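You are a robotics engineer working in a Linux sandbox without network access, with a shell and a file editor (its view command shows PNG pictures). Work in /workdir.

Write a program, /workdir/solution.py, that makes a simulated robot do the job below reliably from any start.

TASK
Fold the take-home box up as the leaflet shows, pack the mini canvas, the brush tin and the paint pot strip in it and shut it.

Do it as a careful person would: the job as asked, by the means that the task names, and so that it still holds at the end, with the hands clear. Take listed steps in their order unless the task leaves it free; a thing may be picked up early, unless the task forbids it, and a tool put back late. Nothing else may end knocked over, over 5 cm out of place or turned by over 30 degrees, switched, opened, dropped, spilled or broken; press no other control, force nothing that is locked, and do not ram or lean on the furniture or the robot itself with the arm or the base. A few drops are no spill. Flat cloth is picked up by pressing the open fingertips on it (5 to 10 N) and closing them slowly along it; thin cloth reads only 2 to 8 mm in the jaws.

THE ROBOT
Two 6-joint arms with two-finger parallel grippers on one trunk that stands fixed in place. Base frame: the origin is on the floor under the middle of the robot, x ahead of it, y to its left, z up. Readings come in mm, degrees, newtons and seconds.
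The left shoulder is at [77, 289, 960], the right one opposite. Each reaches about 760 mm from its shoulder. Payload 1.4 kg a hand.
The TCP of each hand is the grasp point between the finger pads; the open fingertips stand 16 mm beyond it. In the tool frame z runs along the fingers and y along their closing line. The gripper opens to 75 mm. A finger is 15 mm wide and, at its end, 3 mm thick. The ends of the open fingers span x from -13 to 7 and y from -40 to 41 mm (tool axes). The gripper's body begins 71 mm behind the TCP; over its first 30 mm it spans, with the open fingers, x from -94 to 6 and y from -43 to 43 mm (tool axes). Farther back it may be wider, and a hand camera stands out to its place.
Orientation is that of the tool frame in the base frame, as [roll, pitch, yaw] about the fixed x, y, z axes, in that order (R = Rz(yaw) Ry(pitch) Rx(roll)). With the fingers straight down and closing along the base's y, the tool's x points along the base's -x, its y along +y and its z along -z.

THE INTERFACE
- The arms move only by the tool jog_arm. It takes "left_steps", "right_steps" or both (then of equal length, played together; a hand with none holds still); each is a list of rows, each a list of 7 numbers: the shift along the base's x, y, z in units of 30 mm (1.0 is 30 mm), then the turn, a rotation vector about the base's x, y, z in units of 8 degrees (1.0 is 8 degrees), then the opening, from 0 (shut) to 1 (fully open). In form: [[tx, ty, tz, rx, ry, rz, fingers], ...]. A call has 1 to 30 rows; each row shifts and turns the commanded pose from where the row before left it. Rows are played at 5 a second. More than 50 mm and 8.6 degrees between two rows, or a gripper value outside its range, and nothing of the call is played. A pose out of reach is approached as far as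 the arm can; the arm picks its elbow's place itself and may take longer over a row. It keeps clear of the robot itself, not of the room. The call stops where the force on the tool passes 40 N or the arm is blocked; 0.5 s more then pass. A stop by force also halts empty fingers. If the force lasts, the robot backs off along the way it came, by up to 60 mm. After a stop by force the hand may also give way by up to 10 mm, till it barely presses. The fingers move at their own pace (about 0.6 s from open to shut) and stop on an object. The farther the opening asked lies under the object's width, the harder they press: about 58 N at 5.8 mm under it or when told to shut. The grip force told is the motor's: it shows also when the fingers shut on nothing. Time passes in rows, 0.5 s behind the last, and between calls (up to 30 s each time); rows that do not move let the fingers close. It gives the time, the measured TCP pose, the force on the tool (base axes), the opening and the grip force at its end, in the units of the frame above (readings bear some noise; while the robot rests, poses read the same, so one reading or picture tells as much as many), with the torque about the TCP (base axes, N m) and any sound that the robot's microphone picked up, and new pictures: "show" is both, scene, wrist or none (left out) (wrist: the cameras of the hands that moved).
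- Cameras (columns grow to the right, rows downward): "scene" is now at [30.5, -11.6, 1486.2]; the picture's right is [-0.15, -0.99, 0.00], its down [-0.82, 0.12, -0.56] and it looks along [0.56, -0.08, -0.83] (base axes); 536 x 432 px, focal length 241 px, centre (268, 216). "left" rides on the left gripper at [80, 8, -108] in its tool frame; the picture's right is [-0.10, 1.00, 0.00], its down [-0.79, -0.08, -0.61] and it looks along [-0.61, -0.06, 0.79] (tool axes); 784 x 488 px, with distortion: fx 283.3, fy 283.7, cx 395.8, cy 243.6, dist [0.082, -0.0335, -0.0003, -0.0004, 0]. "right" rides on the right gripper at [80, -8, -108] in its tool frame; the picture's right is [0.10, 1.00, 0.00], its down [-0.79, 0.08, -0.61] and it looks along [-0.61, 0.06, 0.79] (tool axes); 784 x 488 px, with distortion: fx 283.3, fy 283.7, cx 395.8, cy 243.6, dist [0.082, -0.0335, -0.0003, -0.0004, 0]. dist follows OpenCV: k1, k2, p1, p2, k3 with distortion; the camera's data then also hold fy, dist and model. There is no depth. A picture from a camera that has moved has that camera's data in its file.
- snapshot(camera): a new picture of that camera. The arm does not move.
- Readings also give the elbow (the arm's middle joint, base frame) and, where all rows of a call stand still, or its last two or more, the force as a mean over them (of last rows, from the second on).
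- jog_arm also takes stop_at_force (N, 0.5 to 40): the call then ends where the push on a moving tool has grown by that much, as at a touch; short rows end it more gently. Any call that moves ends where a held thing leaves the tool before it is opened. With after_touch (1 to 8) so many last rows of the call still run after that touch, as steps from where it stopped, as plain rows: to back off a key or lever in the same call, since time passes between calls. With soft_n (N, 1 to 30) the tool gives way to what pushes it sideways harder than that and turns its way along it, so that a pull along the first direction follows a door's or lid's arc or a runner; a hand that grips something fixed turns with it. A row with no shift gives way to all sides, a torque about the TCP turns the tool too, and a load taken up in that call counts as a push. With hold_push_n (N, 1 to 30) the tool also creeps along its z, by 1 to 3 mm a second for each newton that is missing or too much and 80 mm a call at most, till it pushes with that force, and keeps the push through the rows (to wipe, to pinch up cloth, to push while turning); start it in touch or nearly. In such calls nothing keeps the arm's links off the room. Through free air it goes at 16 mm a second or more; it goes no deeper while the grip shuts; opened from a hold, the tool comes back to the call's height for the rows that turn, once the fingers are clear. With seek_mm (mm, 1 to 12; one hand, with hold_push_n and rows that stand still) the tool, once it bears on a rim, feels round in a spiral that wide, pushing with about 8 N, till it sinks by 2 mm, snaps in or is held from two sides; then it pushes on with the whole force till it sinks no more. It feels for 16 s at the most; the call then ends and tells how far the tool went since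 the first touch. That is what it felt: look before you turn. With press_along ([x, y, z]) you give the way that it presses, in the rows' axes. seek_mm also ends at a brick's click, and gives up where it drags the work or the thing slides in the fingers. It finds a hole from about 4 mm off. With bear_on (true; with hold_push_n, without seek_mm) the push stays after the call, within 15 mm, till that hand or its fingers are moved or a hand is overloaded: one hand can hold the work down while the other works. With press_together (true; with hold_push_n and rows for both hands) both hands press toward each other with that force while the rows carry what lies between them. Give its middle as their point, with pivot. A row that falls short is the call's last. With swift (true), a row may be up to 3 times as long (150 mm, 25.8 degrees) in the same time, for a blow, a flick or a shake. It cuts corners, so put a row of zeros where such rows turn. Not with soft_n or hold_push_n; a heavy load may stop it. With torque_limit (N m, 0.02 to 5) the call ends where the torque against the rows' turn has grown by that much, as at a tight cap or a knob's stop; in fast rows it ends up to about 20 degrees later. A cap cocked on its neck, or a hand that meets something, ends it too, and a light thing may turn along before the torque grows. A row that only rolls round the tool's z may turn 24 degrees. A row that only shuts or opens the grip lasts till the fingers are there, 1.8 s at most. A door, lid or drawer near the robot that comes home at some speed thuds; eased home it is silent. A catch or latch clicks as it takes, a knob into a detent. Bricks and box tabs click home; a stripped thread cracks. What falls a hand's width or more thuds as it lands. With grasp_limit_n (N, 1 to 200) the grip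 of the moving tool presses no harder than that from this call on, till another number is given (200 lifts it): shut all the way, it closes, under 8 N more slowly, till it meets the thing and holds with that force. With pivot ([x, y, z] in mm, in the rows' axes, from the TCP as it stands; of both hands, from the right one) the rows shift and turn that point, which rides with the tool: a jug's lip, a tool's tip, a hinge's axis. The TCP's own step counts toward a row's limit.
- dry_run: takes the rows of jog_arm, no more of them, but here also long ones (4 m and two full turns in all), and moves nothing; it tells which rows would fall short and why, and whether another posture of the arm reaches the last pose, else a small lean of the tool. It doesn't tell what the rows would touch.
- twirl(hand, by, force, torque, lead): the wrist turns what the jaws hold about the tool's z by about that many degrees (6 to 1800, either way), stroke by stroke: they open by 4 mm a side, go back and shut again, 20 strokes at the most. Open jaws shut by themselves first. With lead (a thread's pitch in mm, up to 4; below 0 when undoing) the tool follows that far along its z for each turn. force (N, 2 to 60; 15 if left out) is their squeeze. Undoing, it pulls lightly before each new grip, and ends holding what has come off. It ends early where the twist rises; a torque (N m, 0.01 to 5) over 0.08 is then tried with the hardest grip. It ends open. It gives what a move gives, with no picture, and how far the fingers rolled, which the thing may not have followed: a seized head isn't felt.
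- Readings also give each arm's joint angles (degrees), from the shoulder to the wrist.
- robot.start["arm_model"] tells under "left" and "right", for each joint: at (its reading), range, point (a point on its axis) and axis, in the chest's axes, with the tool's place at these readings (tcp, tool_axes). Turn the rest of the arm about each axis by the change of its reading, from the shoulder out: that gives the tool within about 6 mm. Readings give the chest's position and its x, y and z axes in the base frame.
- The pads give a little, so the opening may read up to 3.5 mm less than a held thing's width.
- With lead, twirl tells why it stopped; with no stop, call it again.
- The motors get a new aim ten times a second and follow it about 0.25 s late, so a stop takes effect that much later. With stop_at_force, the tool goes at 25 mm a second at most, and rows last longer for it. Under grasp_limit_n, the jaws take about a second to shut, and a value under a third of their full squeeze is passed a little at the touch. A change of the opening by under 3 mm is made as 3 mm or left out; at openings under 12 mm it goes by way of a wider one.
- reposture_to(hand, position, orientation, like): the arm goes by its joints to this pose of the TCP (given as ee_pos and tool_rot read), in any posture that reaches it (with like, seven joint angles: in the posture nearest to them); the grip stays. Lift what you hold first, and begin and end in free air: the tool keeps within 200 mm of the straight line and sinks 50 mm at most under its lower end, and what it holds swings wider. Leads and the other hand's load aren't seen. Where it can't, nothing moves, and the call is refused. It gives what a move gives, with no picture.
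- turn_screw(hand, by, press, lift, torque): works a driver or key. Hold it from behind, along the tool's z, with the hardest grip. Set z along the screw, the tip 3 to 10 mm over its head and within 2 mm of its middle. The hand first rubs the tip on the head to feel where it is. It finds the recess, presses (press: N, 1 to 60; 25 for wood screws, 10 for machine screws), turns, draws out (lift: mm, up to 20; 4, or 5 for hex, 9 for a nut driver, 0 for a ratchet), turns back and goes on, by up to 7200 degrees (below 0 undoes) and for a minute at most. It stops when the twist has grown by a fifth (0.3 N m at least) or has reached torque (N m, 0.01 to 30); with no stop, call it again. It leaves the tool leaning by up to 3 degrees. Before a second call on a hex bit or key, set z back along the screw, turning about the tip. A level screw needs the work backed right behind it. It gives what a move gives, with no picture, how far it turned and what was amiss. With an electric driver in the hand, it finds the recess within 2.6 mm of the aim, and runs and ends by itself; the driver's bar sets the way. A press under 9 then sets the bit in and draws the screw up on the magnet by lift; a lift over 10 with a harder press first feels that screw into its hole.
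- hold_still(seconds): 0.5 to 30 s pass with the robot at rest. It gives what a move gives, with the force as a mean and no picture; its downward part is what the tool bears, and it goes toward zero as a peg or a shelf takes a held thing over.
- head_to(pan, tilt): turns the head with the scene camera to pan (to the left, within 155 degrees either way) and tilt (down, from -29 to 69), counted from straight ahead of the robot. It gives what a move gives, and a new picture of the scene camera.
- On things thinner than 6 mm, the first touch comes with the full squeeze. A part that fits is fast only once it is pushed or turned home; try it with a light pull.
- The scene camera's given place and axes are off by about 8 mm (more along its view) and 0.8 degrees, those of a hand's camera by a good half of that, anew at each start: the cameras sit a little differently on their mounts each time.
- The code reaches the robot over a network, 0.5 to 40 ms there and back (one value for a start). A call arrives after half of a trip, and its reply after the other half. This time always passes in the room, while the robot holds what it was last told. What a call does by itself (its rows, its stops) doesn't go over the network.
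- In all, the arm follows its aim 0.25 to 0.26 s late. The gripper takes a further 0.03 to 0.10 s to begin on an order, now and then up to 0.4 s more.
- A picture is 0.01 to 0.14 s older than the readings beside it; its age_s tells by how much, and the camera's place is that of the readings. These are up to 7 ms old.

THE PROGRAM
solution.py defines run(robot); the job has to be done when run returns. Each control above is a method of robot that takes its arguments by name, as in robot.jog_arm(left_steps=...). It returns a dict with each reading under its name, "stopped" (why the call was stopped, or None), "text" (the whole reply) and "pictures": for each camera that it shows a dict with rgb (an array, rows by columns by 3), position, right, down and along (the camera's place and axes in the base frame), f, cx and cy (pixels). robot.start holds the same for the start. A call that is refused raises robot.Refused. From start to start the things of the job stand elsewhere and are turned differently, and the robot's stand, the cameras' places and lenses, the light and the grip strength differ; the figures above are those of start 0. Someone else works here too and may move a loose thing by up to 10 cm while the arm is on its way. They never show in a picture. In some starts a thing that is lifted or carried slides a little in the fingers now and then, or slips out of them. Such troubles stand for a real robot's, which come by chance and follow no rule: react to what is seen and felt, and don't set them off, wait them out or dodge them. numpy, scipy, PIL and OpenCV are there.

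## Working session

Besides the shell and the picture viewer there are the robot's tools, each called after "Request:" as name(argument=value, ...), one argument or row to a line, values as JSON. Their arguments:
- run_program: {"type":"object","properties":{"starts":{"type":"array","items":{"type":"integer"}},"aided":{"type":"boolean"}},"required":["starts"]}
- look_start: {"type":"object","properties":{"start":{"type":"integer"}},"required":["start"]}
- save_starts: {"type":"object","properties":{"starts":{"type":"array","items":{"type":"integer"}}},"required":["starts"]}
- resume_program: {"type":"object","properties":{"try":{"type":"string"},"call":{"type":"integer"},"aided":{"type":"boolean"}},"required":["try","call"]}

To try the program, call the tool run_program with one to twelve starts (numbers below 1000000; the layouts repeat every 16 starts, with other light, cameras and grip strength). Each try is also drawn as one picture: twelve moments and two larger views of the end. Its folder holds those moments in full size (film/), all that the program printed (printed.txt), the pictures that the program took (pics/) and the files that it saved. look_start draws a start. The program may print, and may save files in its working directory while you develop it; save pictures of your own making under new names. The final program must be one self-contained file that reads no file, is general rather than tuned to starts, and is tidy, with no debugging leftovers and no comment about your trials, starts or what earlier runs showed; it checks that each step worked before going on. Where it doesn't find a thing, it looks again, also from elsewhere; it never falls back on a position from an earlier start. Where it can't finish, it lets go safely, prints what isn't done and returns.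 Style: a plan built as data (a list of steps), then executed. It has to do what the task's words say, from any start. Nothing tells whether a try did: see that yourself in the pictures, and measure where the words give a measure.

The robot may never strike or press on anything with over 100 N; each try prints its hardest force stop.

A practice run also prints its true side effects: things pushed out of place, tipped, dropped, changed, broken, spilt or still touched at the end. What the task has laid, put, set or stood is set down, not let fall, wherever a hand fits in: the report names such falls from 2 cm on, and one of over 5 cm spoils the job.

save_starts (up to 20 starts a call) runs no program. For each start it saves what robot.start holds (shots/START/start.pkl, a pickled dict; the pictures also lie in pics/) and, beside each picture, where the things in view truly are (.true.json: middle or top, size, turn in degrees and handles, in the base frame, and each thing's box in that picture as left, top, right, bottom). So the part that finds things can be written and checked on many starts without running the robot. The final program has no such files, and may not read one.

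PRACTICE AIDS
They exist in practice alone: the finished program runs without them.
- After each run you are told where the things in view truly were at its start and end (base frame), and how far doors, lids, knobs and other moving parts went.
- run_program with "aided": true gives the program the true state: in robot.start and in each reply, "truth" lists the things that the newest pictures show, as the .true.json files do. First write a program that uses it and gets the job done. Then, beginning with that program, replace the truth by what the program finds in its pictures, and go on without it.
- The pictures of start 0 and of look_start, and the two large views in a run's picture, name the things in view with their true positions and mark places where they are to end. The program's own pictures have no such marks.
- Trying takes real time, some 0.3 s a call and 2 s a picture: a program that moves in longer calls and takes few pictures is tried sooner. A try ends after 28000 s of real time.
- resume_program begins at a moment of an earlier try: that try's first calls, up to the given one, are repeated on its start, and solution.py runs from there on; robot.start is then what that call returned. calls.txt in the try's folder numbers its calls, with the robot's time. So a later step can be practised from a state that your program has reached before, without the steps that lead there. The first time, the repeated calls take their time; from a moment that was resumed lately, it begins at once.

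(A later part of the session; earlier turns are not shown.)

```bash
cd /workdir/src; cat job1.py
```

```text
def sin(deg):
    return np.sin(np.radians(deg))

def cos(deg):
    return np.cos(np.radians(deg))

def lean(deg, toward):
    """The fingers' direction when they are tilted from straight down so as to point that way."""
    return sin(deg) * unit([*toward, 0]) - cos(deg) * Z

def waypoint(tip, R, opening=None, pushes=(), twist=(0, 0, 0)):
    """A waypoint from the place between the fingertips and the (point, force) pairs that the hand is to exert."""
    p = np.array(tip, float) - R @ TIP
    force = sum((np.array(f, float) for _, f in pushes), np.zeros(3))
    moment = sum((np.cross(at - p, f) for at, f in pushes), np.array(twist, float))
    return p, R, opening, np.r_[force, moment]

class Worker:
    """Keeps track of the box and brings the hands to it."""

    def __init__(self, rig):
        self.rig = rig
        self.box = None
        self.busy, self.held = set(), None
        self.head_error = np.zeros(6)
        self.items, self.views = {}, {}
        self.near = self.back = self.end = None

    def pose(self, *args, **more):
        """A waypoint given in the box's frame."""
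        p, R, opening, wrench = waypoint(*args, **more)
        Q = self.box.R
        return self.box.t + Q @ p, Q @ R, opening, np.r_[Q @ wrench[:3], Q @ wrench[3:]]

    def here(self, h):
        arm = self.rig.arm[h]
        return arm.true(arm.goal, 0 * arm.goal)

    def easiest(self, h, plan, choices):
        """The first of the choices whose waypoints the arm reaches with room to spare."""
        slacks = []
        for choice in choices:
            way = plan(choice)
            p, R = way[0][:2]
            slacks.append(self.rig.arm[h].slack([(np.r_[p[:2], max(p[2], TABLE + 95)], R)] + way[::max(1, len(way) // 4)] + way[-1:]))
            if slacks[-1] > 6:
                break
        if max(slacks) < 3: print('   tight', h, np.argmax(slacks), round(max(slacks)))  # DEV
        return choices[int(np.argmax(slacks))]

    def rise(self, *hands, height=110):
        """Lifts hands straight up; one that is stretched out too far for that goes the rest of the way by its shoulder."""
        for h in hands:
            arm, (p, R) = self.rig.arm[h], self.here(h)
            if p[2] < TABLE + height + 10:
                ups = [(np.r_[p[:2], z], Q) for z in np.linspace(TABLE + height + 16, p[2], 4)[:3] for Q in (R, tool(-Z, R[:, 0]))]
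                up = next((up for up in ups if arm.slack([between((p, R), up, s) for s in (0.25, 0.5, 0.75, 1)], arm.goal) > 2), None)
                if up is not None:
                    self.rig.move({h: [up]})
                path = [arm.goal]
                while arm.true(path[-1])[0][2] < TABLE + height + 10:
                    path.append(path[-1] - [0, 2.5, 0, 0, 0, 0])
                if path[1:]:
                    self.rig.play({h: [(q, arm.opening, np.zeros(6)) for q in path[1:]]})

    def send(self, goals, within=25):
        """Takes hands up from the work and through the air to these poses."""
        goals = {h: g for h, g in goals.items() if np.linalg.norm(self.here(h)[0] - g[0]) > within}
        if goals:
            self.rise(*goals, height=max(110, self.box_height() + 15))
            self.rig.swing(goals)
            self.busy -= set(goals)

    def box_height(self):
        return 0 if self.box is None else max(self.box.point(n, [0, y, 0])[2] for n, y in (('flap', 361), ('flap', 316), ('inner', -203), ('top', -148)))

    def park(self, *hands):
        self.send({h: (np.array([290.0, 400 if h == 'left' else -440, 930]), DOWN, 75) for h in hands})

    def watch(self, *hands):
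        goals = {}
        for h in hands:
            x, y = self.box.place[:2]
            p = np.array([min(x - 80, 380), max(y + 230, 40), 960] if h == 'left' else [min(x - 50, 410), y - 70, 975])
            p[2] = max(p[2], TABLE + self.box_height() + 50)
            turns = [tool(lean(k, (0, -1) if h == 'left' else (1, 1)), -X) for k in (0, 8, 16, 24)]
            goals[h] = (p, self.easiest(h, lambda R: [(p, R)], turns), 75)
        self.send(goals)

    def leaning(self, h, at):
        """Fingers down, but pointing outward as far as the distance from the arm's base asks."""
        out = at[:2] - self.rig.arm[h].kin.point[0][:2]
        return tool(lean(np.interp(np.linalg.norm(out), [180, 270, 410, 670], [-25, 0, 0, 45]), out), [*-out, 0])

    def view(self, name, doubt=None):
        cam = self.rig.picture(name)
        if name == 'scene':
            cam.nudge(self.head_error)
            for arm in self.rig.arm.values():
                arm.hide(cam)
        doubt = doubt or ((0.02, 0.2) if name == 'scene' else (1.2, 4.0) if name in self.busy else (0.8, 3.0))
        self.views[name] = View(cam, np.array([450, -100, TABLE]) if self.box is None else self.box.t, doubt)
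        return self.views[name]

    def track(self, views, loose, span):
        """Fits the box to some pictures; loose gives the ranges of the hinges that may have moved."""
        box, loose = Box(*self.box.place, self.box.angle), dict(loose)
        known = ~on_panels([n for name in loose for n in carried(name)])
        box.place += search_place(box, views, known, span, span / 3.5)
        fit = Fit(box, views)
        fit.refine((6, 4), known)
        for chain in (('front', 'inner'), ('back', 'lid')):
            if set(chain) <= set(loose):
                box.angle.update(search_angles(box, views, {name: loose[name] for name in chain}, 7.5))
                loose.update({name: (box.angle[name] - 10, box.angle[name] + 10) for name in chain})
        for name in HINGES:
            if name in loose:
                fit.loosen(name, *loose[name])
        fit.refine((4, 3))
        for name in HINGES:
            if name not in ('top', 'back') and name not in self.fast() and fit.unexplained(name):
                self.tell(f'unexplained {name} {box.angle[name]:.0f}')
                fit.loosen(name, max(-10, box.angle[name] - 40), min(110, box.angle[name] + 40))
                fit.refine((3,))
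        fit.refine((2,))
        box.angle.update(self.fast())
        return fit

    def fast(self):
        """The hinges that the tabs hold, once these have clicked."""
        return dict.fromkeys(('front', 'top', 'inner', 'sideN', 'sideF', 'fearN', 'fearF'), 89.5) if self.rig.clicks >= 2 else {}

    def look(self, *hands, **loose):
        """Finds the box afresh with the head's camera and the hands'; a free hand looks from where it is and from above."""
        self.box.angle.update(self.fast())
        close = [self.view(h) for h in hands if loose and h not in self.busy and self.rig.arm[h].tip()[2] < TABLE + 125]
        for attempt in range(3):
            self.watch(*[h for h in hands if h not in self.busy])
            views = [self.view(name) for name in (*hands, 'scene')] + close
            for span in (30, 120):
                fit = self.track(deepcopy(views), loose, span)
                if fit.hits.sum() > 70 and np.average(fit.share, weights=fit.hits / (fit.share + 0.01) + 1) > 0.6 - 0.05 * attempt:
                    self.box = fit.box
                    for k, h in enumerate(hands):
                        if fit.share[k] > 0.6 and h not in self.busy:
                            self.rig.arm[h].learn(fit.views[k].cam, fit.camera_spread(k))
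                    self.tell('look', fit=fit)
                    return
                self.tell(f'poor {span}', fit=fit)
            hands, close, loose = HANDS, [], {**self.bent_ones(), **loose}
        raise Trouble('the box is not to be seen')

    def bent_ones(self):
        return {name: (a - 25, min(a + 25, 110)) for name, a in self.box.angle.items() if a > 8 and name != 'top' and name not in self.fast()}

    def register(self, h, view, rough=False):
        """Learns where a hand truly is from its picture of the box; tells whether the picture showed the box as expected."""
        box = Box(*self.box.place, self.box.angle)
        if rough:
            *shift, turn = search_place(box, [view], True, 60, 12)
            arm = view.cam.pivot - box.t
            view.cam.nudge(np.r_[0, 0, -turn, rot(Z, -turn) @ (arm - [*shift, 0]) - arm])
        fit = Fit(box, [view], (0.1, 0.1, 0.03))
        fit.refine((20, 14, 10, 6, 4, 3, 2) if rough else (8, 6, 4, 3, 2))
        good = fit.hits[0] > 20 and fit.share[0] > 0.55
        self.tell('aim' if good else 'poor aim', h=h, fit=fit)
        if good:
            self.rig.arm[h].learn(view.cam, fit.camera_spread(0))
        return good or fit.hits[0] < 20 * fit.share[0]

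    def approach(self, h, goal, opening=75, clear=70, gap=8, check=True):
        """Brings a hand to rest just over a waypoint, after a look from on high that the box is still there."""
        p, R = goal[:2]
        clear += max(0, max(-(part @ R[2]).min() for part in hand_parts(opening)) - 16)
        here = self.rig.arm[h].true()
        if np.linalg.norm(here[0] - p) > 60 or np.linalg.norm(rotvec(R @ here[1].T)) > 35:
            self.rise(h, height=clear)
            self.rig.swing({h: (np.r_[p[:2], max(p[2] + gap, TABLE + clear + 16)], R, opening)})
        if check and not self.register(h, self.view(h, (1.0, 3.0))):
            self.confirm()
        self.busy.add(h)
        self.rig.go(h, p + gap * Z, R, opening, settle=3)

    def confirm(self):
        """Makes sure with the head's camera that nobody has moved the box."""
        fit = self.track([self.view('scene')], {}, 30)
        if fit.hits[0] > 30 and (fit.share[0] < 0.45 or np.linalg.norm(fit.box.t - self.box.t) > 7):
            raise Trouble('the box has moved')

    def holds(self, h, width):
        """Whether the fingers have shut on something of about this width."""
        return max(0.8, 0.6 * width - 2) < self.rig.arm[h].gap < 1.15 * width + 4

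    def lift_off(self, h):
        self.rise(h, height=72)
        self.busy.discard(h)

    def let_go(self, h, opening=44, back=0):
        """Takes the push off a hand, opens it and lifts it clear."""
        p, R = self.here(h)
        opening = min(75, max(opening, self.rig.arm[h].opening))
        self.rig.move({h: [(p, R)] + [(p, R, opening)] * 4 + [(p - back * R[:, 2], R)]}, grasp_limit_n=200)
        self.lift_off(h)

    def free_hands(self):
        for h in sorted(self.busy, reverse=True):
            self.let_go(h, self.rig.arm[h].gap + 15 if self.rig.arm[h].gap > 0.8 else 0)

    def start_over(self):
        """Frees both hands after some trouble and looks how things stand."""
        self.free_hands()
        self.park('left')
        if self.box is not None:
            self.look('right', **self.bent_ones())

    def survey(self):
        """Finds the blank, the things to pack and the free part of the table."""
        self.park(*HANDS)
        view = self.view('scene', (0.5, 10.0))
        box = find_blank(view)
        if box is None:
            raise Trouble('the blank is not to be seen')
        fit = Fit(box, [view])
        fit.refine((12, 8, 5, 3, 3))
        if fit.share[0] < 0.7:
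            raise Trouble('the blank does not look flat')
        self.box, self.head_error = box, self.head_error + fit.moved[-6:]
        self.find_items(view, ITEMS)
        self.near, self.back, self.end = find_table(view, box, self.items)
        self.tell(f'table {self.near} {self.back} {self.end}', fit=fit)

    def find_items(self, view, names):
        for name in names:
            place = find_item(view, name)
            for p in ([330, 150, 990], [420, 300, 960], [330, 0, 990]):
                if place is None:
                    self.send({'left': (np.array(p, float), tool(lean(12, (1, -0.5)), -X), 75)})
                    place = find_item(self.view('left'), name)
            if place is None:
                raise Trouble(f'the {name} is not to be seen')
            self.items[name] = place

    def find_hands(self):
        """Gives each arm's model a first sighting of the blank."""
        self.watch(*HANDS)
        for h in HANDS:
            if not self.register(h, self.view(h, (4.0, 12.0)), rough=True) or not self.rig.arm[h].seen:
                raise Trouble(f'the {h} hand does not see the blank')

    def calibrate(self, h):
        """Looks at the flat blank from several postures, to learn the arm's errors and where its fingertips are."""
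        arm, pictures = self.rig.arm[h], []
        self.park('left' if h == 'right' else 'right')
        for at, tilt, roll in SIGHTINGS[h]:
            p = self.box.t + self.box.R @ at
            R = self.easiest(h, lambda R: [(p, R)], [rot(np.cross(self.leaning(h, p)[:, 0], -Z), -k) @ self.leaning(h, p) @ rot(Z, roll) for k in (tilt, 0, 10)])
            self.rise(h)
            self.rig.swing({h: (p, R, 75)})
            view = self.view(h, (2.5, 8.0))
            self.register(h, view, rough=len(pictures) < 2)
            pictures.append(view.cam.rgb)
        cam = self.rig.picture(h)
        cam.rgb = np.max(pictures, 0)
        mount = find_tips(cam, *arm.true(), arm.gap)
        self.tell(f'mount {mount} was {arm.mount_t}')
        if mount is not None and np.linalg.norm(mount - arm.mount_t) < 16:
            arm.mount_t = mount
            arm.refit()
            arm.refit()

    def shove(self, paths, opening, press, turning=True, check=True):
        """Presses fingertips on something flat and slides it; paths: hand -> points for its tips."""
        ways = {}
        for h, path in paths.items():
            farthest = max(path, key=lambda p: np.linalg.norm((p - self.rig.arm[h].kin.point[0])[:2]))
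            turns = [self.leaning(h, p if turning else farthest) for p in path]
            pulls = [0.45 * unit(b - a + 1e-6) - Z for a, b in zip(path, path[1:])]
            ways[h] = [waypoint(path[0], turns[0], None, [(path[0], -press * k * Z)]) for k in (0, 1)]
            ways[h] += [waypoint(p, R, None, [(p, press * f)]) for p, R, f in zip(path, turns, pulls[:1] + pulls)]
            self.approach(h, ways[h][0], opening, check=check)
        self.rig.move({h: way[:2] for h, way in ways.items()}, speed=5)
        self.rig.move({h: way[2:] for h, way in ways.items()}, speed=12)
        ends = {h: way[-1] for h, way in ways.items()}
        for _ in range(3):
            lags = {h: (paths[h][-1] - self.rig.arm[h].tip()) * [1, 1, 0] for h in paths}
            if max(np.linalg.norm(lag) for lag in lags.values()) < 5:
                break
            self.tell(f'lag {np.round(list(lags.values()))[:, :2].ravel()}')
            ends = {h: (p + np.clip(lags[h], -15, 15), *rest) for h, (p, *rest) in ends.items()}
            self.rig.move({h: [end] * 2 for h, end in ends.items()}, speed=8)
        self.rig.move({h: [waypoint(self.rig.arm[h].tip(), end[1])] for h, end in ends.items()}, speed=12)
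        self.rise(*paths, height=70)
        self.busy -= set(paths)

    def lies_at(self, x, y, least, spare=0):
        """Whether the box lies straight, and no farther off than x nor nearer than the least."""
        return least - spare < self.box.place[0] < x + 12 + spare and (np.abs(self.box.place[1:] - [y, WORK_YAW]) < [16 + spare, 7.5 + spare / 3]).all()

    def station(self, best=400, least=380, margin=100):
        """How far off the box is to lie (on the table, clear of what stands behind, else at the best x), and how near it may."""
        x = max(self.near + margin, min(best, self.back - 180))
        return x, min(x - 11, max(least, self.near + margin - 11))

    def front_place(self):
        """Where the box is to lie while its front is folded: the farther off, the more to the left."""
        x, least = self.station(385, 368, 62)
        return x, WORK_Y + 0.8 * max(0, x - 385), least

    def place(self, x, y, least):
        """Slides the box to a place: with both hands if it has to turn as well, else with the right alone."""
        for _ in range(4):
            if self.lies_at(x, y, least):
                return
            self.free_hands()
            self.park('left')
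            start, goal = self.box.place, np.array([x, y, WORK_YAW])
            front = np.array([15, -150 if self.box.angle['front'] < 10 else -35, CARD])
            if abs(start[2] - WORK_YAW) >= 6 and np.linalg.norm((self.box.t + self.box.R @ front - self.rig.arm['left'].kin.point[0])[:2]) < 620:
                boxes = [Box(*p) for p in np.linspace(start, goal, int(max(np.abs(goal - start) / [10, 10, 2])) + 2)]
                self.shove({h: [b.t + b.R @ at for b in boxes] for h, at in (('right', [0, 160, CARD]), ('left', front))}, 0, 8)
                self.park('left')
            else:
                goal[2] = start[2]
                self.shove({'right': [b.t + b.R @ [0, 20, CARD] for b in (self.box, Box(*goal))]}, 75, 10, turning=False)
            self.box.place = goal
            self.look('right')
        if not self.lies_at(x, y, least, 8):
            raise Trouble('the box does not slide to its place')

    def lay_straight(self):
        x, least = self.station()
        self.place(x, WORK_Y, least)
        fit = Fit(self.box, [self.view('scene', (0.3, 4.0))])
        fit.refine((4, 3, 2))
        self.head_error = self.head_error + fit.moved[-6:]

class Handler(Worker):
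    """Moves the things that are to be packed."""

    def in_tub(self, place):
        return self.box.angle['front'] > 70 and np.abs((np.r_[place[:2], TABLE] - self.box.t) @ self.box.R).max() < 86

    def grasp(self, name, place, grip, opening=None, raised=0.0, press=0.0):
        """A waypoint with the fingers on either side of a thing."""
        skew, pitch, roll, flip = grip
        R = rot(Z, place[2] + skew + flip) @ rot(Y, pitch) @ rot(X, roll) @ DOWN
        height = CARD * self.in_tub(place) + 5.5 + 5 * abs(sin(pitch)) + ITEMS[name][1] / 2 * abs(sin(roll))
        tip = np.r_[place[:2], TABLE + height + raised] + (11 - height) * np.r_[R[:2, 2], 0]
        return waypoint(tip, R, opening, [(tip, -press * Z)])

    def span(self, name, place, grip):
        """How wide the fingers open for a grip."""
        return ITEMS[name][1] / cos(grip[0]) + 18 * abs(sin(grip[0])) / cos(grip[0]) + (10 if self.in_tub(place) else 22)

    def can_grasp(self, h, name, place, grip):
        """Whether a hand reaches a thing so, without meeting the tub's walls."""
        way, opening = [self.grasp(name, place, grip, raised=z) for z in (70, 0)], self.span(name, place, grip)
        points = (np.vstack([finger_points(opening) + TIP, HAND_HULL]) @ way[1][1].T + way[1][0] - self.box.t) @ self.box.R
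        walls = np.abs(points[points[:, 2] < 56, :2] - [0, 3]).max(1) - (87 if self.in_tub(place) else 97)
        clear = (walls < 0).all() if self.in_tub(place) else (walls > 0).all() or self.box.angle['front'] < 70
        return opening <= 75 and clear and self.rig.arm[h].slack(way) > 3

    def find_grip(self, h, name, goals):
        """A grip for a thing and the first of the goals that it can be carried to with that grip, or None."""
        start, fits = tuple(self.items[name]), cache(lambda place, grip: self.can_grasp(h, name, place, grip))
        for goal, grip in product(goals, GRIPS):
            if fits(start, grip) and fits(tuple(goal), (0, *grip[1:])):
                ends = self.grasp(name, start, grip, raised=68), self.grasp(name, goal, (0, *grip[1:]), raised=68)
                if self.rig.arm[h].slack([between(*ends, s) for s in np.linspace(0, 1, 7)]) > 2:
                    return grip, goal
        return None

    def sight(self, h, name, place, grip):
        """Finds a thing with a hand's camera, near where it is thought to be, or else anywhere."""
        p, R = self.grasp(name, place, grip, raised=70)[:2]
        self.send({h: (p, R, 75)}, within=0)
        found = find_item(self.view(h), name, place, 45 if self.in_tub(place) else 130, CARD * self.in_tub(place))
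        self.tell(f'sight {name} {None if found is None else found - place}')
        if found is None:
            self.park(*HANDS)
            self.find_items(self.view('scene'), [name])
        else:
            self.items[name] = found + [0, 0, 180 * np.round((place[2] - found[2]) / 180)]
        return found is not None and (np.abs(self.items[name] - place) < [20, 20, 10]).all()

    def carry(self, h, name, goals):
        """Picks a thing up and sets it down at the first of the goals that the hand can do; tells whether there was one."""
        for _ in range(4):
            found = self.find_grip(h, name, goals)
            if found is None:
                return False
            self.park(*set(HANDS) - {h})
            if any(self.in_tub(place) for place in (self.items[name], found[1])):
                self.look(h)
            if self.sight(h, name, self.items[name], found[0]):
                break
        else:
            raise Trouble(f'the {name} is not where it seems')
        (grip, goal), start = found, self.items[name]
        held, opening, over = (0, *grip[1:]), self.span(name, start, grip), 68 if self.in_tub(goal) else 26
        self.tell(f'carry {h} {grip} to {np.round(goal)}', item=name)
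        self.busy.add(h)
        self.rig.move({h: [self.grasp(name, start, grip, opening, z) for z in (60, 22)]}, settle=1)
        self.rig.move({h: [self.grasp(name, start, grip)]}, speed=8, settle=1)
        self.rig.move({h: [self.grasp(name, start, grip, 0)] * 10}, grasp_limit_n=25)
        self.tell('grip', h)
        way = [self.grasp(name, start, grip, raised=over), self.grasp(name, goal, held, raised=over)]
        went = self.holds(h, ITEMS[name][1]) and self.rig.move({h: way[:1]}, speed=12) and self.rig.move({h: way[1:]}, speed=20, settle=1)
        if went and self.holds(h, ITEMS[name][1]):
            self.rig.move({h: [self.grasp(name, goal, held, raised=6)]}, speed=10, settle=1)
            self.rig.move({h: [self.grasp(name, goal, held, press=2)] * 3}, speed=4)
            self.tell('down', h)
            self.items[name] = np.array(goal, float)
        self.let_go(h, self.rig.arm[h].gap + 8)
        self.sight(h, name, self.items[name], held)
        self.tell('left it', item=name)
        return True

    def shift(self, name, wish, least_y, facing=None):
        """The left hand takes a thing to a free place near the wished one, if need be pointing it at something."""
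        start, base = self.items[name], self.rig.arm['left'].kin.point[0][:2]
        yaw = start[2] if facing is None else np.degrees(np.arctan2(*(wish - facing)[::-1]))
        if not self.carry('left', name, self.free_spots(name, wish, least_y, yaw)):
            top = np.r_[start[:2], TABLE + ITEMS[name][2] + 2]
            self.shove({'left': [top, top + np.r_[80 * unit(base - start[:2]), 0]]}, 0, 6, check=False)
            self.park('left')
            self.find_items(self.view('scene'), [name])

    def free_spots(self, name, wish, least_y, yaw):
        """Places for a thing on the free part of the table and clear of the other things, the nearest to the wish first."""
        spots = np.mgrid[self.near + 40:self.back - 60:10, least_y:max(self.end - 40, least_y + 90):10].reshape(2, -1).T
        reach = np.linalg.norm(spots - self.rig.arm['left'].kin.point[0][:2], axis=1)
        found = []
        for turn in (0, 25, -25, 50, -50, 90):
            corners = spots[:, None] + outline(name, (0, 0, yaw + turn))
            out = np.maximum([self.near + 22, least_y] - corners, corners - [self.back - 45, self.end - 22]).max((1, 2))
            tight = np.max([30 - apart(corners, outline(other, self.items[other])) for other in set(self.items) - {name}], 0)
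            cost = np.linalg.norm(spots - wish, axis=1) + abs(turn) + 2 * np.maximum(0, abs(reach - 350) - 100) + 25 * np.maximum(0, np.maximum(out, tight))
            for _ in range(4):
                k = cost.argmin()
                found += [(cost[k], *spots[k], yaw + turn + flip) for flip in (0, 180)]
                cost[np.linalg.norm(spots - spots[k], axis=1) < 35] = np.inf
        found.sort()
        return [spot for cost, *spot in found if cost < found[0][0] + 200]

    def in_the_way(self):
        reach = {name: outline(name, place)[:, 1].min() for name, place in self.items.items()}
        return sorted((name for name in reach if reach[name] < self.front_place()[1] + 255), key=lambda name: -self.items[name][1])

    def make_room(self):
        """Takes the things that lie where the front is to be folded farther to the left."""
        for name in self.in_the_way():
            self.shift(name, self.items[name][:2], self.front_place()[1] + 268)
```

```bash
cd /workdir/src; cat job2.py
```

```text
def overbend(rest):
    """How far a crease has to be bent so that it springs back to this angle."""
    return 22 + (rest - 6) / 0.61

class Folder(Handler):
    """Folds the blank into an open tub."""

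    def roller(self, name, R0):
        """Waypoints for a hand with one fingertip on the card, d inside a crease, tilted about that tip."""
        hinge, out = (np.array([*v, 0.0]) for v in FLAPS[name][:2])
        axis, corner = np.cross(out, Z), 5 * abs(R0[2, 0])

        def at(d, tilt, gap, opening, press, twist=0.0, pull=0.0):
            inner = hinge - d * out + (CARD + corner * cos(tilt) + 2.5 * max(sin(tilt), 0)) * Z
            Q = rot(axis, tilt)
            return self.pose(inner + Q @ out * gap / 2, Q @ R0, opening, [(inner, -press * Z - pull * out)], axis * twist)
        return at

    def pinch_plan(self, name, aim, tilt, R0):
        """Pinches a flat panel between its crease and its edge and tips it up: stages (waypoints, speed, squeeze), way back, angle."""
        at, w = self.roller(name, R0), FLAPS[name][2]

        def shut(gap, *rest):
            return at((gap - w) / 2 + 1, -3.5, gap, *rest)

        land = [shut(w + 13, w + 13, 0), shut(w + 13, w + 13, 10, -250), shut(w + 4, w + 3, 10, -250), shut(w + 4, None, PRESS, -500)]
        land += [shut(w + 1.5, w - 7, PRESS, -500)] * 5
        turn = [at(1, t, w + 1, w - 7 - 4 * (t > 12), np.interp(t, [15, 40], [PRESS, 14]), min(420, 40 + 20 * t), 3) for t in (3, 7, 11, *np.linspace(17, tilt, int(tilt / 6) - 1))]
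        back = [at(1, tilt, w + 1, w + 6, 8), at(3, tilt * 0.7, w + 8, 75, 3), at(8, 10, 75, 75, 0)]
        return [(land, 6, 17), (turn[:3], 20, 11), (turn[3:], 20, 18)], back, tilt + 3

    def roll_plan(self, name, aim, tilt, R0):
        """One fingertip holds the card down inside the crease while the other finger rolls the raised panel over."""
        at, w, start = self.roller(name, R0), FLAPS[name][2], self.box.angle[name]
        d = min(w - 5, 64 - w * cos(start))
        height = min(w * sin(start), w * sin(66) - d * sin(tilt))

        def rolled(phi):
            turn = np.degrees(np.arcsin((height + d * sin(phi)) / w))
            return phi + turn, min(75, w * cos(turn) + d * cos(phi) + 1.4 * sin(turn))

        first = rolled(0)[1]
        land = [at(d, 0, 75, 75, 0), at(d, 0, 75, 75, PRESS)] + [at(d, 0, first, first - 4, PRESS, 0, PULL / 2)] * 5
        turn = []
        for phi in np.linspace(4, tilt, 10):
            angle, gap = rolled(phi)
            turn.append(at(d, phi, gap, gap - 4, PRESS, np.clip(60 + 15 * (angle - start), 0, ROLL_TORQUE), PULL))
        if angle - tilt > 45:
            angle = max(angle, min(aim, tilt + 90 + np.degrees(np.arcsin(max(0, d * cos(tilt) - 4) / w))))
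            over = angle - tilt - 90
            last = d * cos(tilt) - w * sin(over) + 1.4 if over < 0 else (1.4 + d * sin(angle) + 3.3 * cos(angle)) / cos(over)
            turn += [at(d, tilt, g, g - 3, PRESS, ROLL_TORQUE, PULL * min(1, g / 25)) for g in np.linspace(gap, last, int((gap - last) / 3.2) + 1)[1:]]
            gap = last
        back = [at(d, tilt - (tilt - 10) * s, gap + (75 - gap) * s, gap + (75 - gap) * s, 10 - 7 * s, 200 - 200 * s) for s in np.linspace(0, 1, 8)[1:]]
        return [(land, 6, 9), (turn, 20, 9)], back + [at(d, 5, 75, 75, 0)], angle

    def bring(self, name):
        """Lays the box where the right hand can work on a panel."""
        self.free_hands()
        self.park('left')
        x, least = self.station(*STATIONS[FLAPS[name][1]])
        self.place(x, WORK_Y, least)

    def crease(self, name, rest):
        """One stroke of the right hand that bends a side, a wing or the flap farther up."""
        self.bring(name)
        h, out, flat = 'right', [*FLAPS[name][1], 0], self.box.angle[name] < 15
        aim = min(overbend(rest), 137 if name.startswith('side') else 166)
        plan, slants, tilts = (self.pinch_plan, [0], (56, 50, 44, 40, 35)) if flat else (self.roll_plan, [0, 15, -15, 28, -28], (44, 40, 35, 30, 25))
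        options = []
        for tilt, slant, side in product(tilts, slants, (1, -1)):
            stages, back, angle = plan(name, aim, tilt, rot(out, slant) @ tool(-Z, side * np.cross(out, Z)))
            slack = self.rig.arm[h].slack([stages[0][0][0], stages[-1][0][-1]])
            options.append((min(angle, aim) - abs(angle - aim) / 9 - tilt / 4 - abs(slant) / 3 + min(slack, 8) - 200 * (slack < 2), stages, back, angle, tilt, slant, side))
        _, stages, back, *chosen = max(options, key=lambda option: option[0])
        self.tell(f'stroke {name} from {self.box.angle[name]:.0f}: {np.round(chosen)}')
        self.approach(h, stages[0][0][0], stages[0][0][0][2], gap=5)
        went = all(self.rig.move({h: way}, speed=speed, grasp_limit_n=squeeze) for way, speed, squeeze in stages)
        self.tell('top', h)
        self.rig.wait(3.5 if self.rig.arm[h].squeeze > 3 or not flat else 0.5)
        if went and self.rig.move({h: back}, speed=15, grasp_limit_n=200):
            self.lift_off(h)
        else:
            self.let_go(h, self.rig.arm[h].gap + 15, back=40)
        self.look(h, **{name: (0, 110)})

    def turn_panel(self, at, start, aim, rest, torque, opening):
        """The right hand grips a standing panel and bends it; at(angle, opening, torque) gives its waypoints. Tells whether it held."""
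        h = 'right'
        self.approach(h, at(start), opening, clear=72, gap=0)
        self.rig.move({h: [at(start, g) for g in CLOSING]}, grasp_limit_n=200)
        self.tell('grip', h)
        went = self.holds(h, CARD) and self.rig.move({h: [at(a, 0, torque * min(1, (a - start) / 21)) for a in np.linspace(start, aim, 20)]}, speed=10, settle=1)
        if went:
            self.tell('top', h)
            self.rig.wait(3)
            self.rig.move({h: [at(a) for a in np.linspace(aim, rest, 6)]}, speed=15)
        self.let_go(h, 26)
        return went

    def overturn(self, name, rest):
        """Grips the far side from above and turns it inward as far as it goes."""
        def at(facing, angle, opening=0, torque=0):
            Q, t = frames({name: angle})[name]
            tip = Q @ [-112, 10 * facing, CARD / 2] + t
            return self.pose(tip, Q @ tool(X, facing * Y), opening, [(tip, -torque / 120 * Z)], torque * Y)

        self.bring(name)
        start, facing = self.easiest('right', lambda c: [at(c[1], a) for a in (c[0], 110, 137)], list(product((76, 83, 90), (1, -1))))
        self.turn_panel(partial(at, facing), start, 137, max(rest, start), 400, 70)
        self.look('right', **{name: (0, 110)})

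    def hold(self, h, at, tilt, press):
        """Presses the flat card down with the shut fingers, leaning away from the other hand."""
        tip, toward = np.array([*at, CARD + 1]), 1 if h == 'left' else -1
        R = self.easiest(h, lambda R: [self.pose(tip, R)], [rot(Y, k) @ tool(lean(t, (0, toward)), X) for t in (tilt, tilt + 10) for k in (0, 10, 20, 30)])
        self.approach(h, self.pose(tip, R), 0, clear=80)
        self.rig.move({h: [self.pose(tip, R), self.pose(tip, R, None, [(tip, -press * Z)])]}, speed=5)
        self.tell('hold', h)

    def steady(self, x):
        """The left hand grips a side wall of the tub near the front and holds the tub down by it."""
        h, tip = 'left', np.array([x, -60, 40.0])
        R = self.easiest(h, lambda R: [self.pose(tip, R)], [rot(Y, k) @ tool(lean(44, (0, 1)), -Y) for k in (0, 6, 12)])
        self.approach(h, self.pose(tip, R), 44, clear=72, gap=0)
        self.rig.move({h: [self.pose(tip, R, g) for g in CLOSING if g < 44]}, grasp_limit_n=20)
        self.rig.move({h: [self.pose(tip, R, None, [(tip, -8 * Z)])]}, grasp_limit_n=20)
        self.tell('steady', h)

    def secure(self, x):
        """Has the left hand hold the box, on the side that x tells."""
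        formed = self.box.angle['front'] > 70
        if 'left' not in self.busy or self.held != (x, formed):
            self.free_hands()
            best, least = self.station(395, 372)
            self.place(best, self.box.place[1] if formed else WORK_Y - 1.4 * max(0, best - 410), least)
            self.park('right')
            if formed:
                self.steady(86.4 * x)
            else:
                self.hold('left', (55 * x, -188), 42, 18)
            self.held = (x, formed)

    def tuck(self, name, rest):
        """Grips an ear from above and turns it inward, far enough that it springs back to its place."""
        h, sx, sy, side = 'right', (1 if name[-1] == 'N' else -1), (1 if name[0] == 'b' else -1), 'side' + name[-1]
        self.secure(-sx if sy < 0 or self.box.angle['front'] > 70 else 1)
        start, aim = self.box.angle[name], overbend(rest) - 3

        def at(grip, angle, opening=0, torque=0):
            facing, tilt, ahead = grip
            Q, t = frames({side: 89, name: max(angle, ahead)})[name]
            tip = Q @ [sx * 117, sy * (128 + 10 * facing), CARD / 2] + t
            R = Q @ tool([-sx * cos(tilt), sy * sin(tilt), 0], facing * sy * Y)
            return self.pose(tip, R, opening, twist=torque * sx * sy * Z)

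        grips = [(facing, tilt, ahead) for tilt in (0, -12, 12) for ahead in (0, 12, 24) for facing in (-1, 1)]
        grip = self.easiest(h, lambda g: [at(g, a) for a in np.linspace(start, aim, 5)], grips)
        went = self.turn_panel(partial(at, grip), start, aim, rest, 170, 70)
        self.box.angle[name] = rest if went else start
        self.look(h, **{name: (rest - 30, rest + 20) if went else (-10, 120)})

    def prop(self):
        """The right hand lifts the blank by a side wall, so that the left fingers can go under the end of the front."""
        def at(side, facing, opening, raised=0):
            S = rot(X, -raised)
            tip = self.box.point(side, [FLAPS[side][1][0] * 116, 10, CARD / 2], **{side: 88})
            return self.pose(S @ (tip - 361 * Y) + 361 * Y, S @ tool(-Z, facing * Y), opening)

        grip = self.easiest('right', lambda g: [at(*g, 0)], list(product(('sideN', 'sideF'), (1, -1))))
        under = [self.pose([18, y, 14], tool(lean(58, (0, 1)), X)) for y in (-228, -183)]
        self.approach('left', under[0], 0, clear=50, gap=2)
        self.approach('right', at(*grip, 50), 50, clear=72, gap=0)
        self.rig.move({'right': [at(*grip, g) for g in CLOSING if g < 50]}, grasp_limit_n=200)
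        if not (self.holds('right', CARD) and self.rig.move({'right': [at(*grip, 0, 3.5)]}, speed=8, settle=1)):
            raise Trouble('the blank does not come up')
        self.tell('lifted', 'right')
        self.rig.move({'left': under[1:]}, speed=8, settle=1)
        self.tell('under', 'left')
        self.rig.move({'right': [at(*grip, 0, 2.5)]}, speed=8)
        self.let_go('right', 30)

    def bend_top(self):
        """Creases the wall top, with the front wall held flat."""
        h, R = 'left', tool(lean(58, (0, 1)), X)

        def lift(top):
            Q, t = frames({'top': top})['inner']
            flat = np.array([18, -186, 0.0])
            local = flat + finger_points(0) @ R.T @ Q
            tip = Q @ (flat - local[inside(PANELS['inner'][3], local), 2].max() * Z) + t
            return self.pose(np.maximum(tip, [-999, -999, 12]), R, 0)

        self.free_hands()
        self.park(h)
        self.place(*self.front_place())
        self.prop()
        self.look('right', front=(0, 0))
        self.hold('right', (22, -124), 14, 18)
        self.rig.follow(h, [lift(a) for a in np.linspace(28, 88, 7)], 10, tries=2)
        self.tell('up', h)
        self.rig.wait(3)
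        self.rig.move({h: [lift(a) for a in (70, 50, 30)]}, speed=15)
        self.let_go('right', 0)
        self.box.angle.update(front=0, inner=1)
        self.look('right', top=(0, 90))

    def raise_front(self):
        """The left fingers push the front wall upright while the right hand holds the bottom down."""
        h, R = 'left', tool(lean(58, (0, 1)), X)

        def lift(front, out):
            return self.pose(np.maximum(self.box.point('front', [18, -91.6 - out, -4], front=front), [-99, -999, 9]), R, 0)

        self.hold('right', (18, 20), 22, 22)
        if h not in self.busy:
            self.approach(h, lift(0, 100), 0, clear=90, gap=4)
        path = ((0, 68), (4, 62), (9, 58), (15, 54), (24, 50), (34, 48), (45, 46), (56, 45), (67, 45), (77, 45), (84, 45), (90, 45))
        self.rig.follow(h, [lift(*point) for point in path], 10, tries=2)
        self.tell('up', h)

    def curl(self):
        """With one finger outside the upright front wall, the other rolls the wall top and the inner wall over the ears."""
        h, rest, upright = 'left', self.box.angle['top'] + self.box.angle['inner'], tool(-Z, X)

        def span(curl, opened=1.0, push=0, brace=0):
            top = min(curl, 92)
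            upper = self.box.point('inner', [18, -187, -1], front=90, top=top, inner=curl - top)
            lower = self.box.point('front', [18, -np.interp(curl, [100, 135, 180], [136, 120, 112]), -1], front=90)
            Q, gap = rot(X, np.clip(np.degrees(np.arctan2(*(upper - lower)[:0:-1])), 0, 58)), opened * np.linalg.norm(upper - lower)
            return self.pose(lower + gap / 2 * Q @ Y, Q @ upright, gap, [(upper, push * unit([0, -0.42, -0.9])), (lower, brace * Y)])

        self.rig.move({h: [span(rest, s, 0, 3) for s in (0.2, 0.4, 0.6, 0.8, 1)]}, speed=8)
        self.tell('open', h, peek=True)
        for curl, push, brace in ((60, 1, 3), (75, 3, 2), (90, 5, 1), (100, 9, 0), (110, 12, 0), (120, 12, 0), (130, 9, 0), (145, 6, 0), (160, 4, 0)):
            self.rig.move({h: [span(max(curl, rest), 1, push, brace)] * 4}, speed=8)
            self.tell(f'curl {curl}', h, peek=True)
        self.rig.follow(h, [self.pose([18, -81, 18], upright, 26)], 14, within=4)
        self.tell('low', h, peek=True)

    def iron(self):
        """Squeezes the double wall at its foot and strokes it downward, which drives the tabs into their slots."""
        h = 'left'

        def at(y, z, opening, press=0):
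            tip = np.array([18, y, z])
            return self.pose(tip, tool(-Z, X), opening, [(tip, -press * Z)])

        self.rig.move({h: [at(-83, 20, 22)] * 3}, speed=6, settle=1, grasp_limit_n=30)
        for y, gap in ((-85, 18), (-87, 13), (-88, 0), (-88, 0)):
            self.rig.move({h: [at(y, 20, gap)] * 5})
        self.tell('shut', h, peek=True)
        self.rig.move({h: [at(-88, 20, 0)] * 4}, grasp_limit_n=8)
        self.rig.move({h: [at(-88, 12, 0, press) for press in (8, 14, 20) for _ in range(4)]}, speed=4)
        self.tell('ironed', h)
        self.rig.move({h: [at(-88, 12, 14, 14)] * 4 + [at(-86, 14, 18)] * 3}, speed=4)
        self.tell('eased', h, peek=True)

    def bear_down(self, press):
        """Lays the edges of the open left fingers over the front wall and presses."""
        R, tip = tool(lean(58, (0, 1)), -Y), np.array([0, -77, 53.0])
        self.approach('left', self.pose(tip + 6 * Z, R), 75, clear=80, gap=4)
        self.rig.move({'left': [self.pose(tip, R)] + [self.pose(tip, R, None, [(np.array([0, -85, 56]), -press * Z)])] * 3}, speed=6)
        self.tell('bear', 'left', peek=True)

    def hooked(self):
        return self.box.angle['front'] > 78 and self.box.angle['top'] + self.box.angle['inner'] > 160

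    def close_front(self):
        """Raises the front wall, rolls it over the ears and clicks its tabs home."""
        if self.hooked():
            self.approach('left', self.pose([18, -86, 45], tool(-Z, X)), 34, clear=75, gap=0)
        else:
            self.raise_front()
            self.ck('u')  # DEV
            self.curl()
        for _ in range(2):
            if self.rig.clicks < 2:
                self.iron()
        self.let_go('left', 34)
        self.free_hands()
        self.park('left')
        self.box.angle.update(front=88, top=48, inner=130, sideN=86, sideF=86, fearN=89, fearF=89)
        self.look('right', **{} if self.fast() else dict(front=(0, 98), inner=(0, 135)))
        if self.hooked():
            self.park('right')
            self.bear_down(18)
            self.let_go('left')
```

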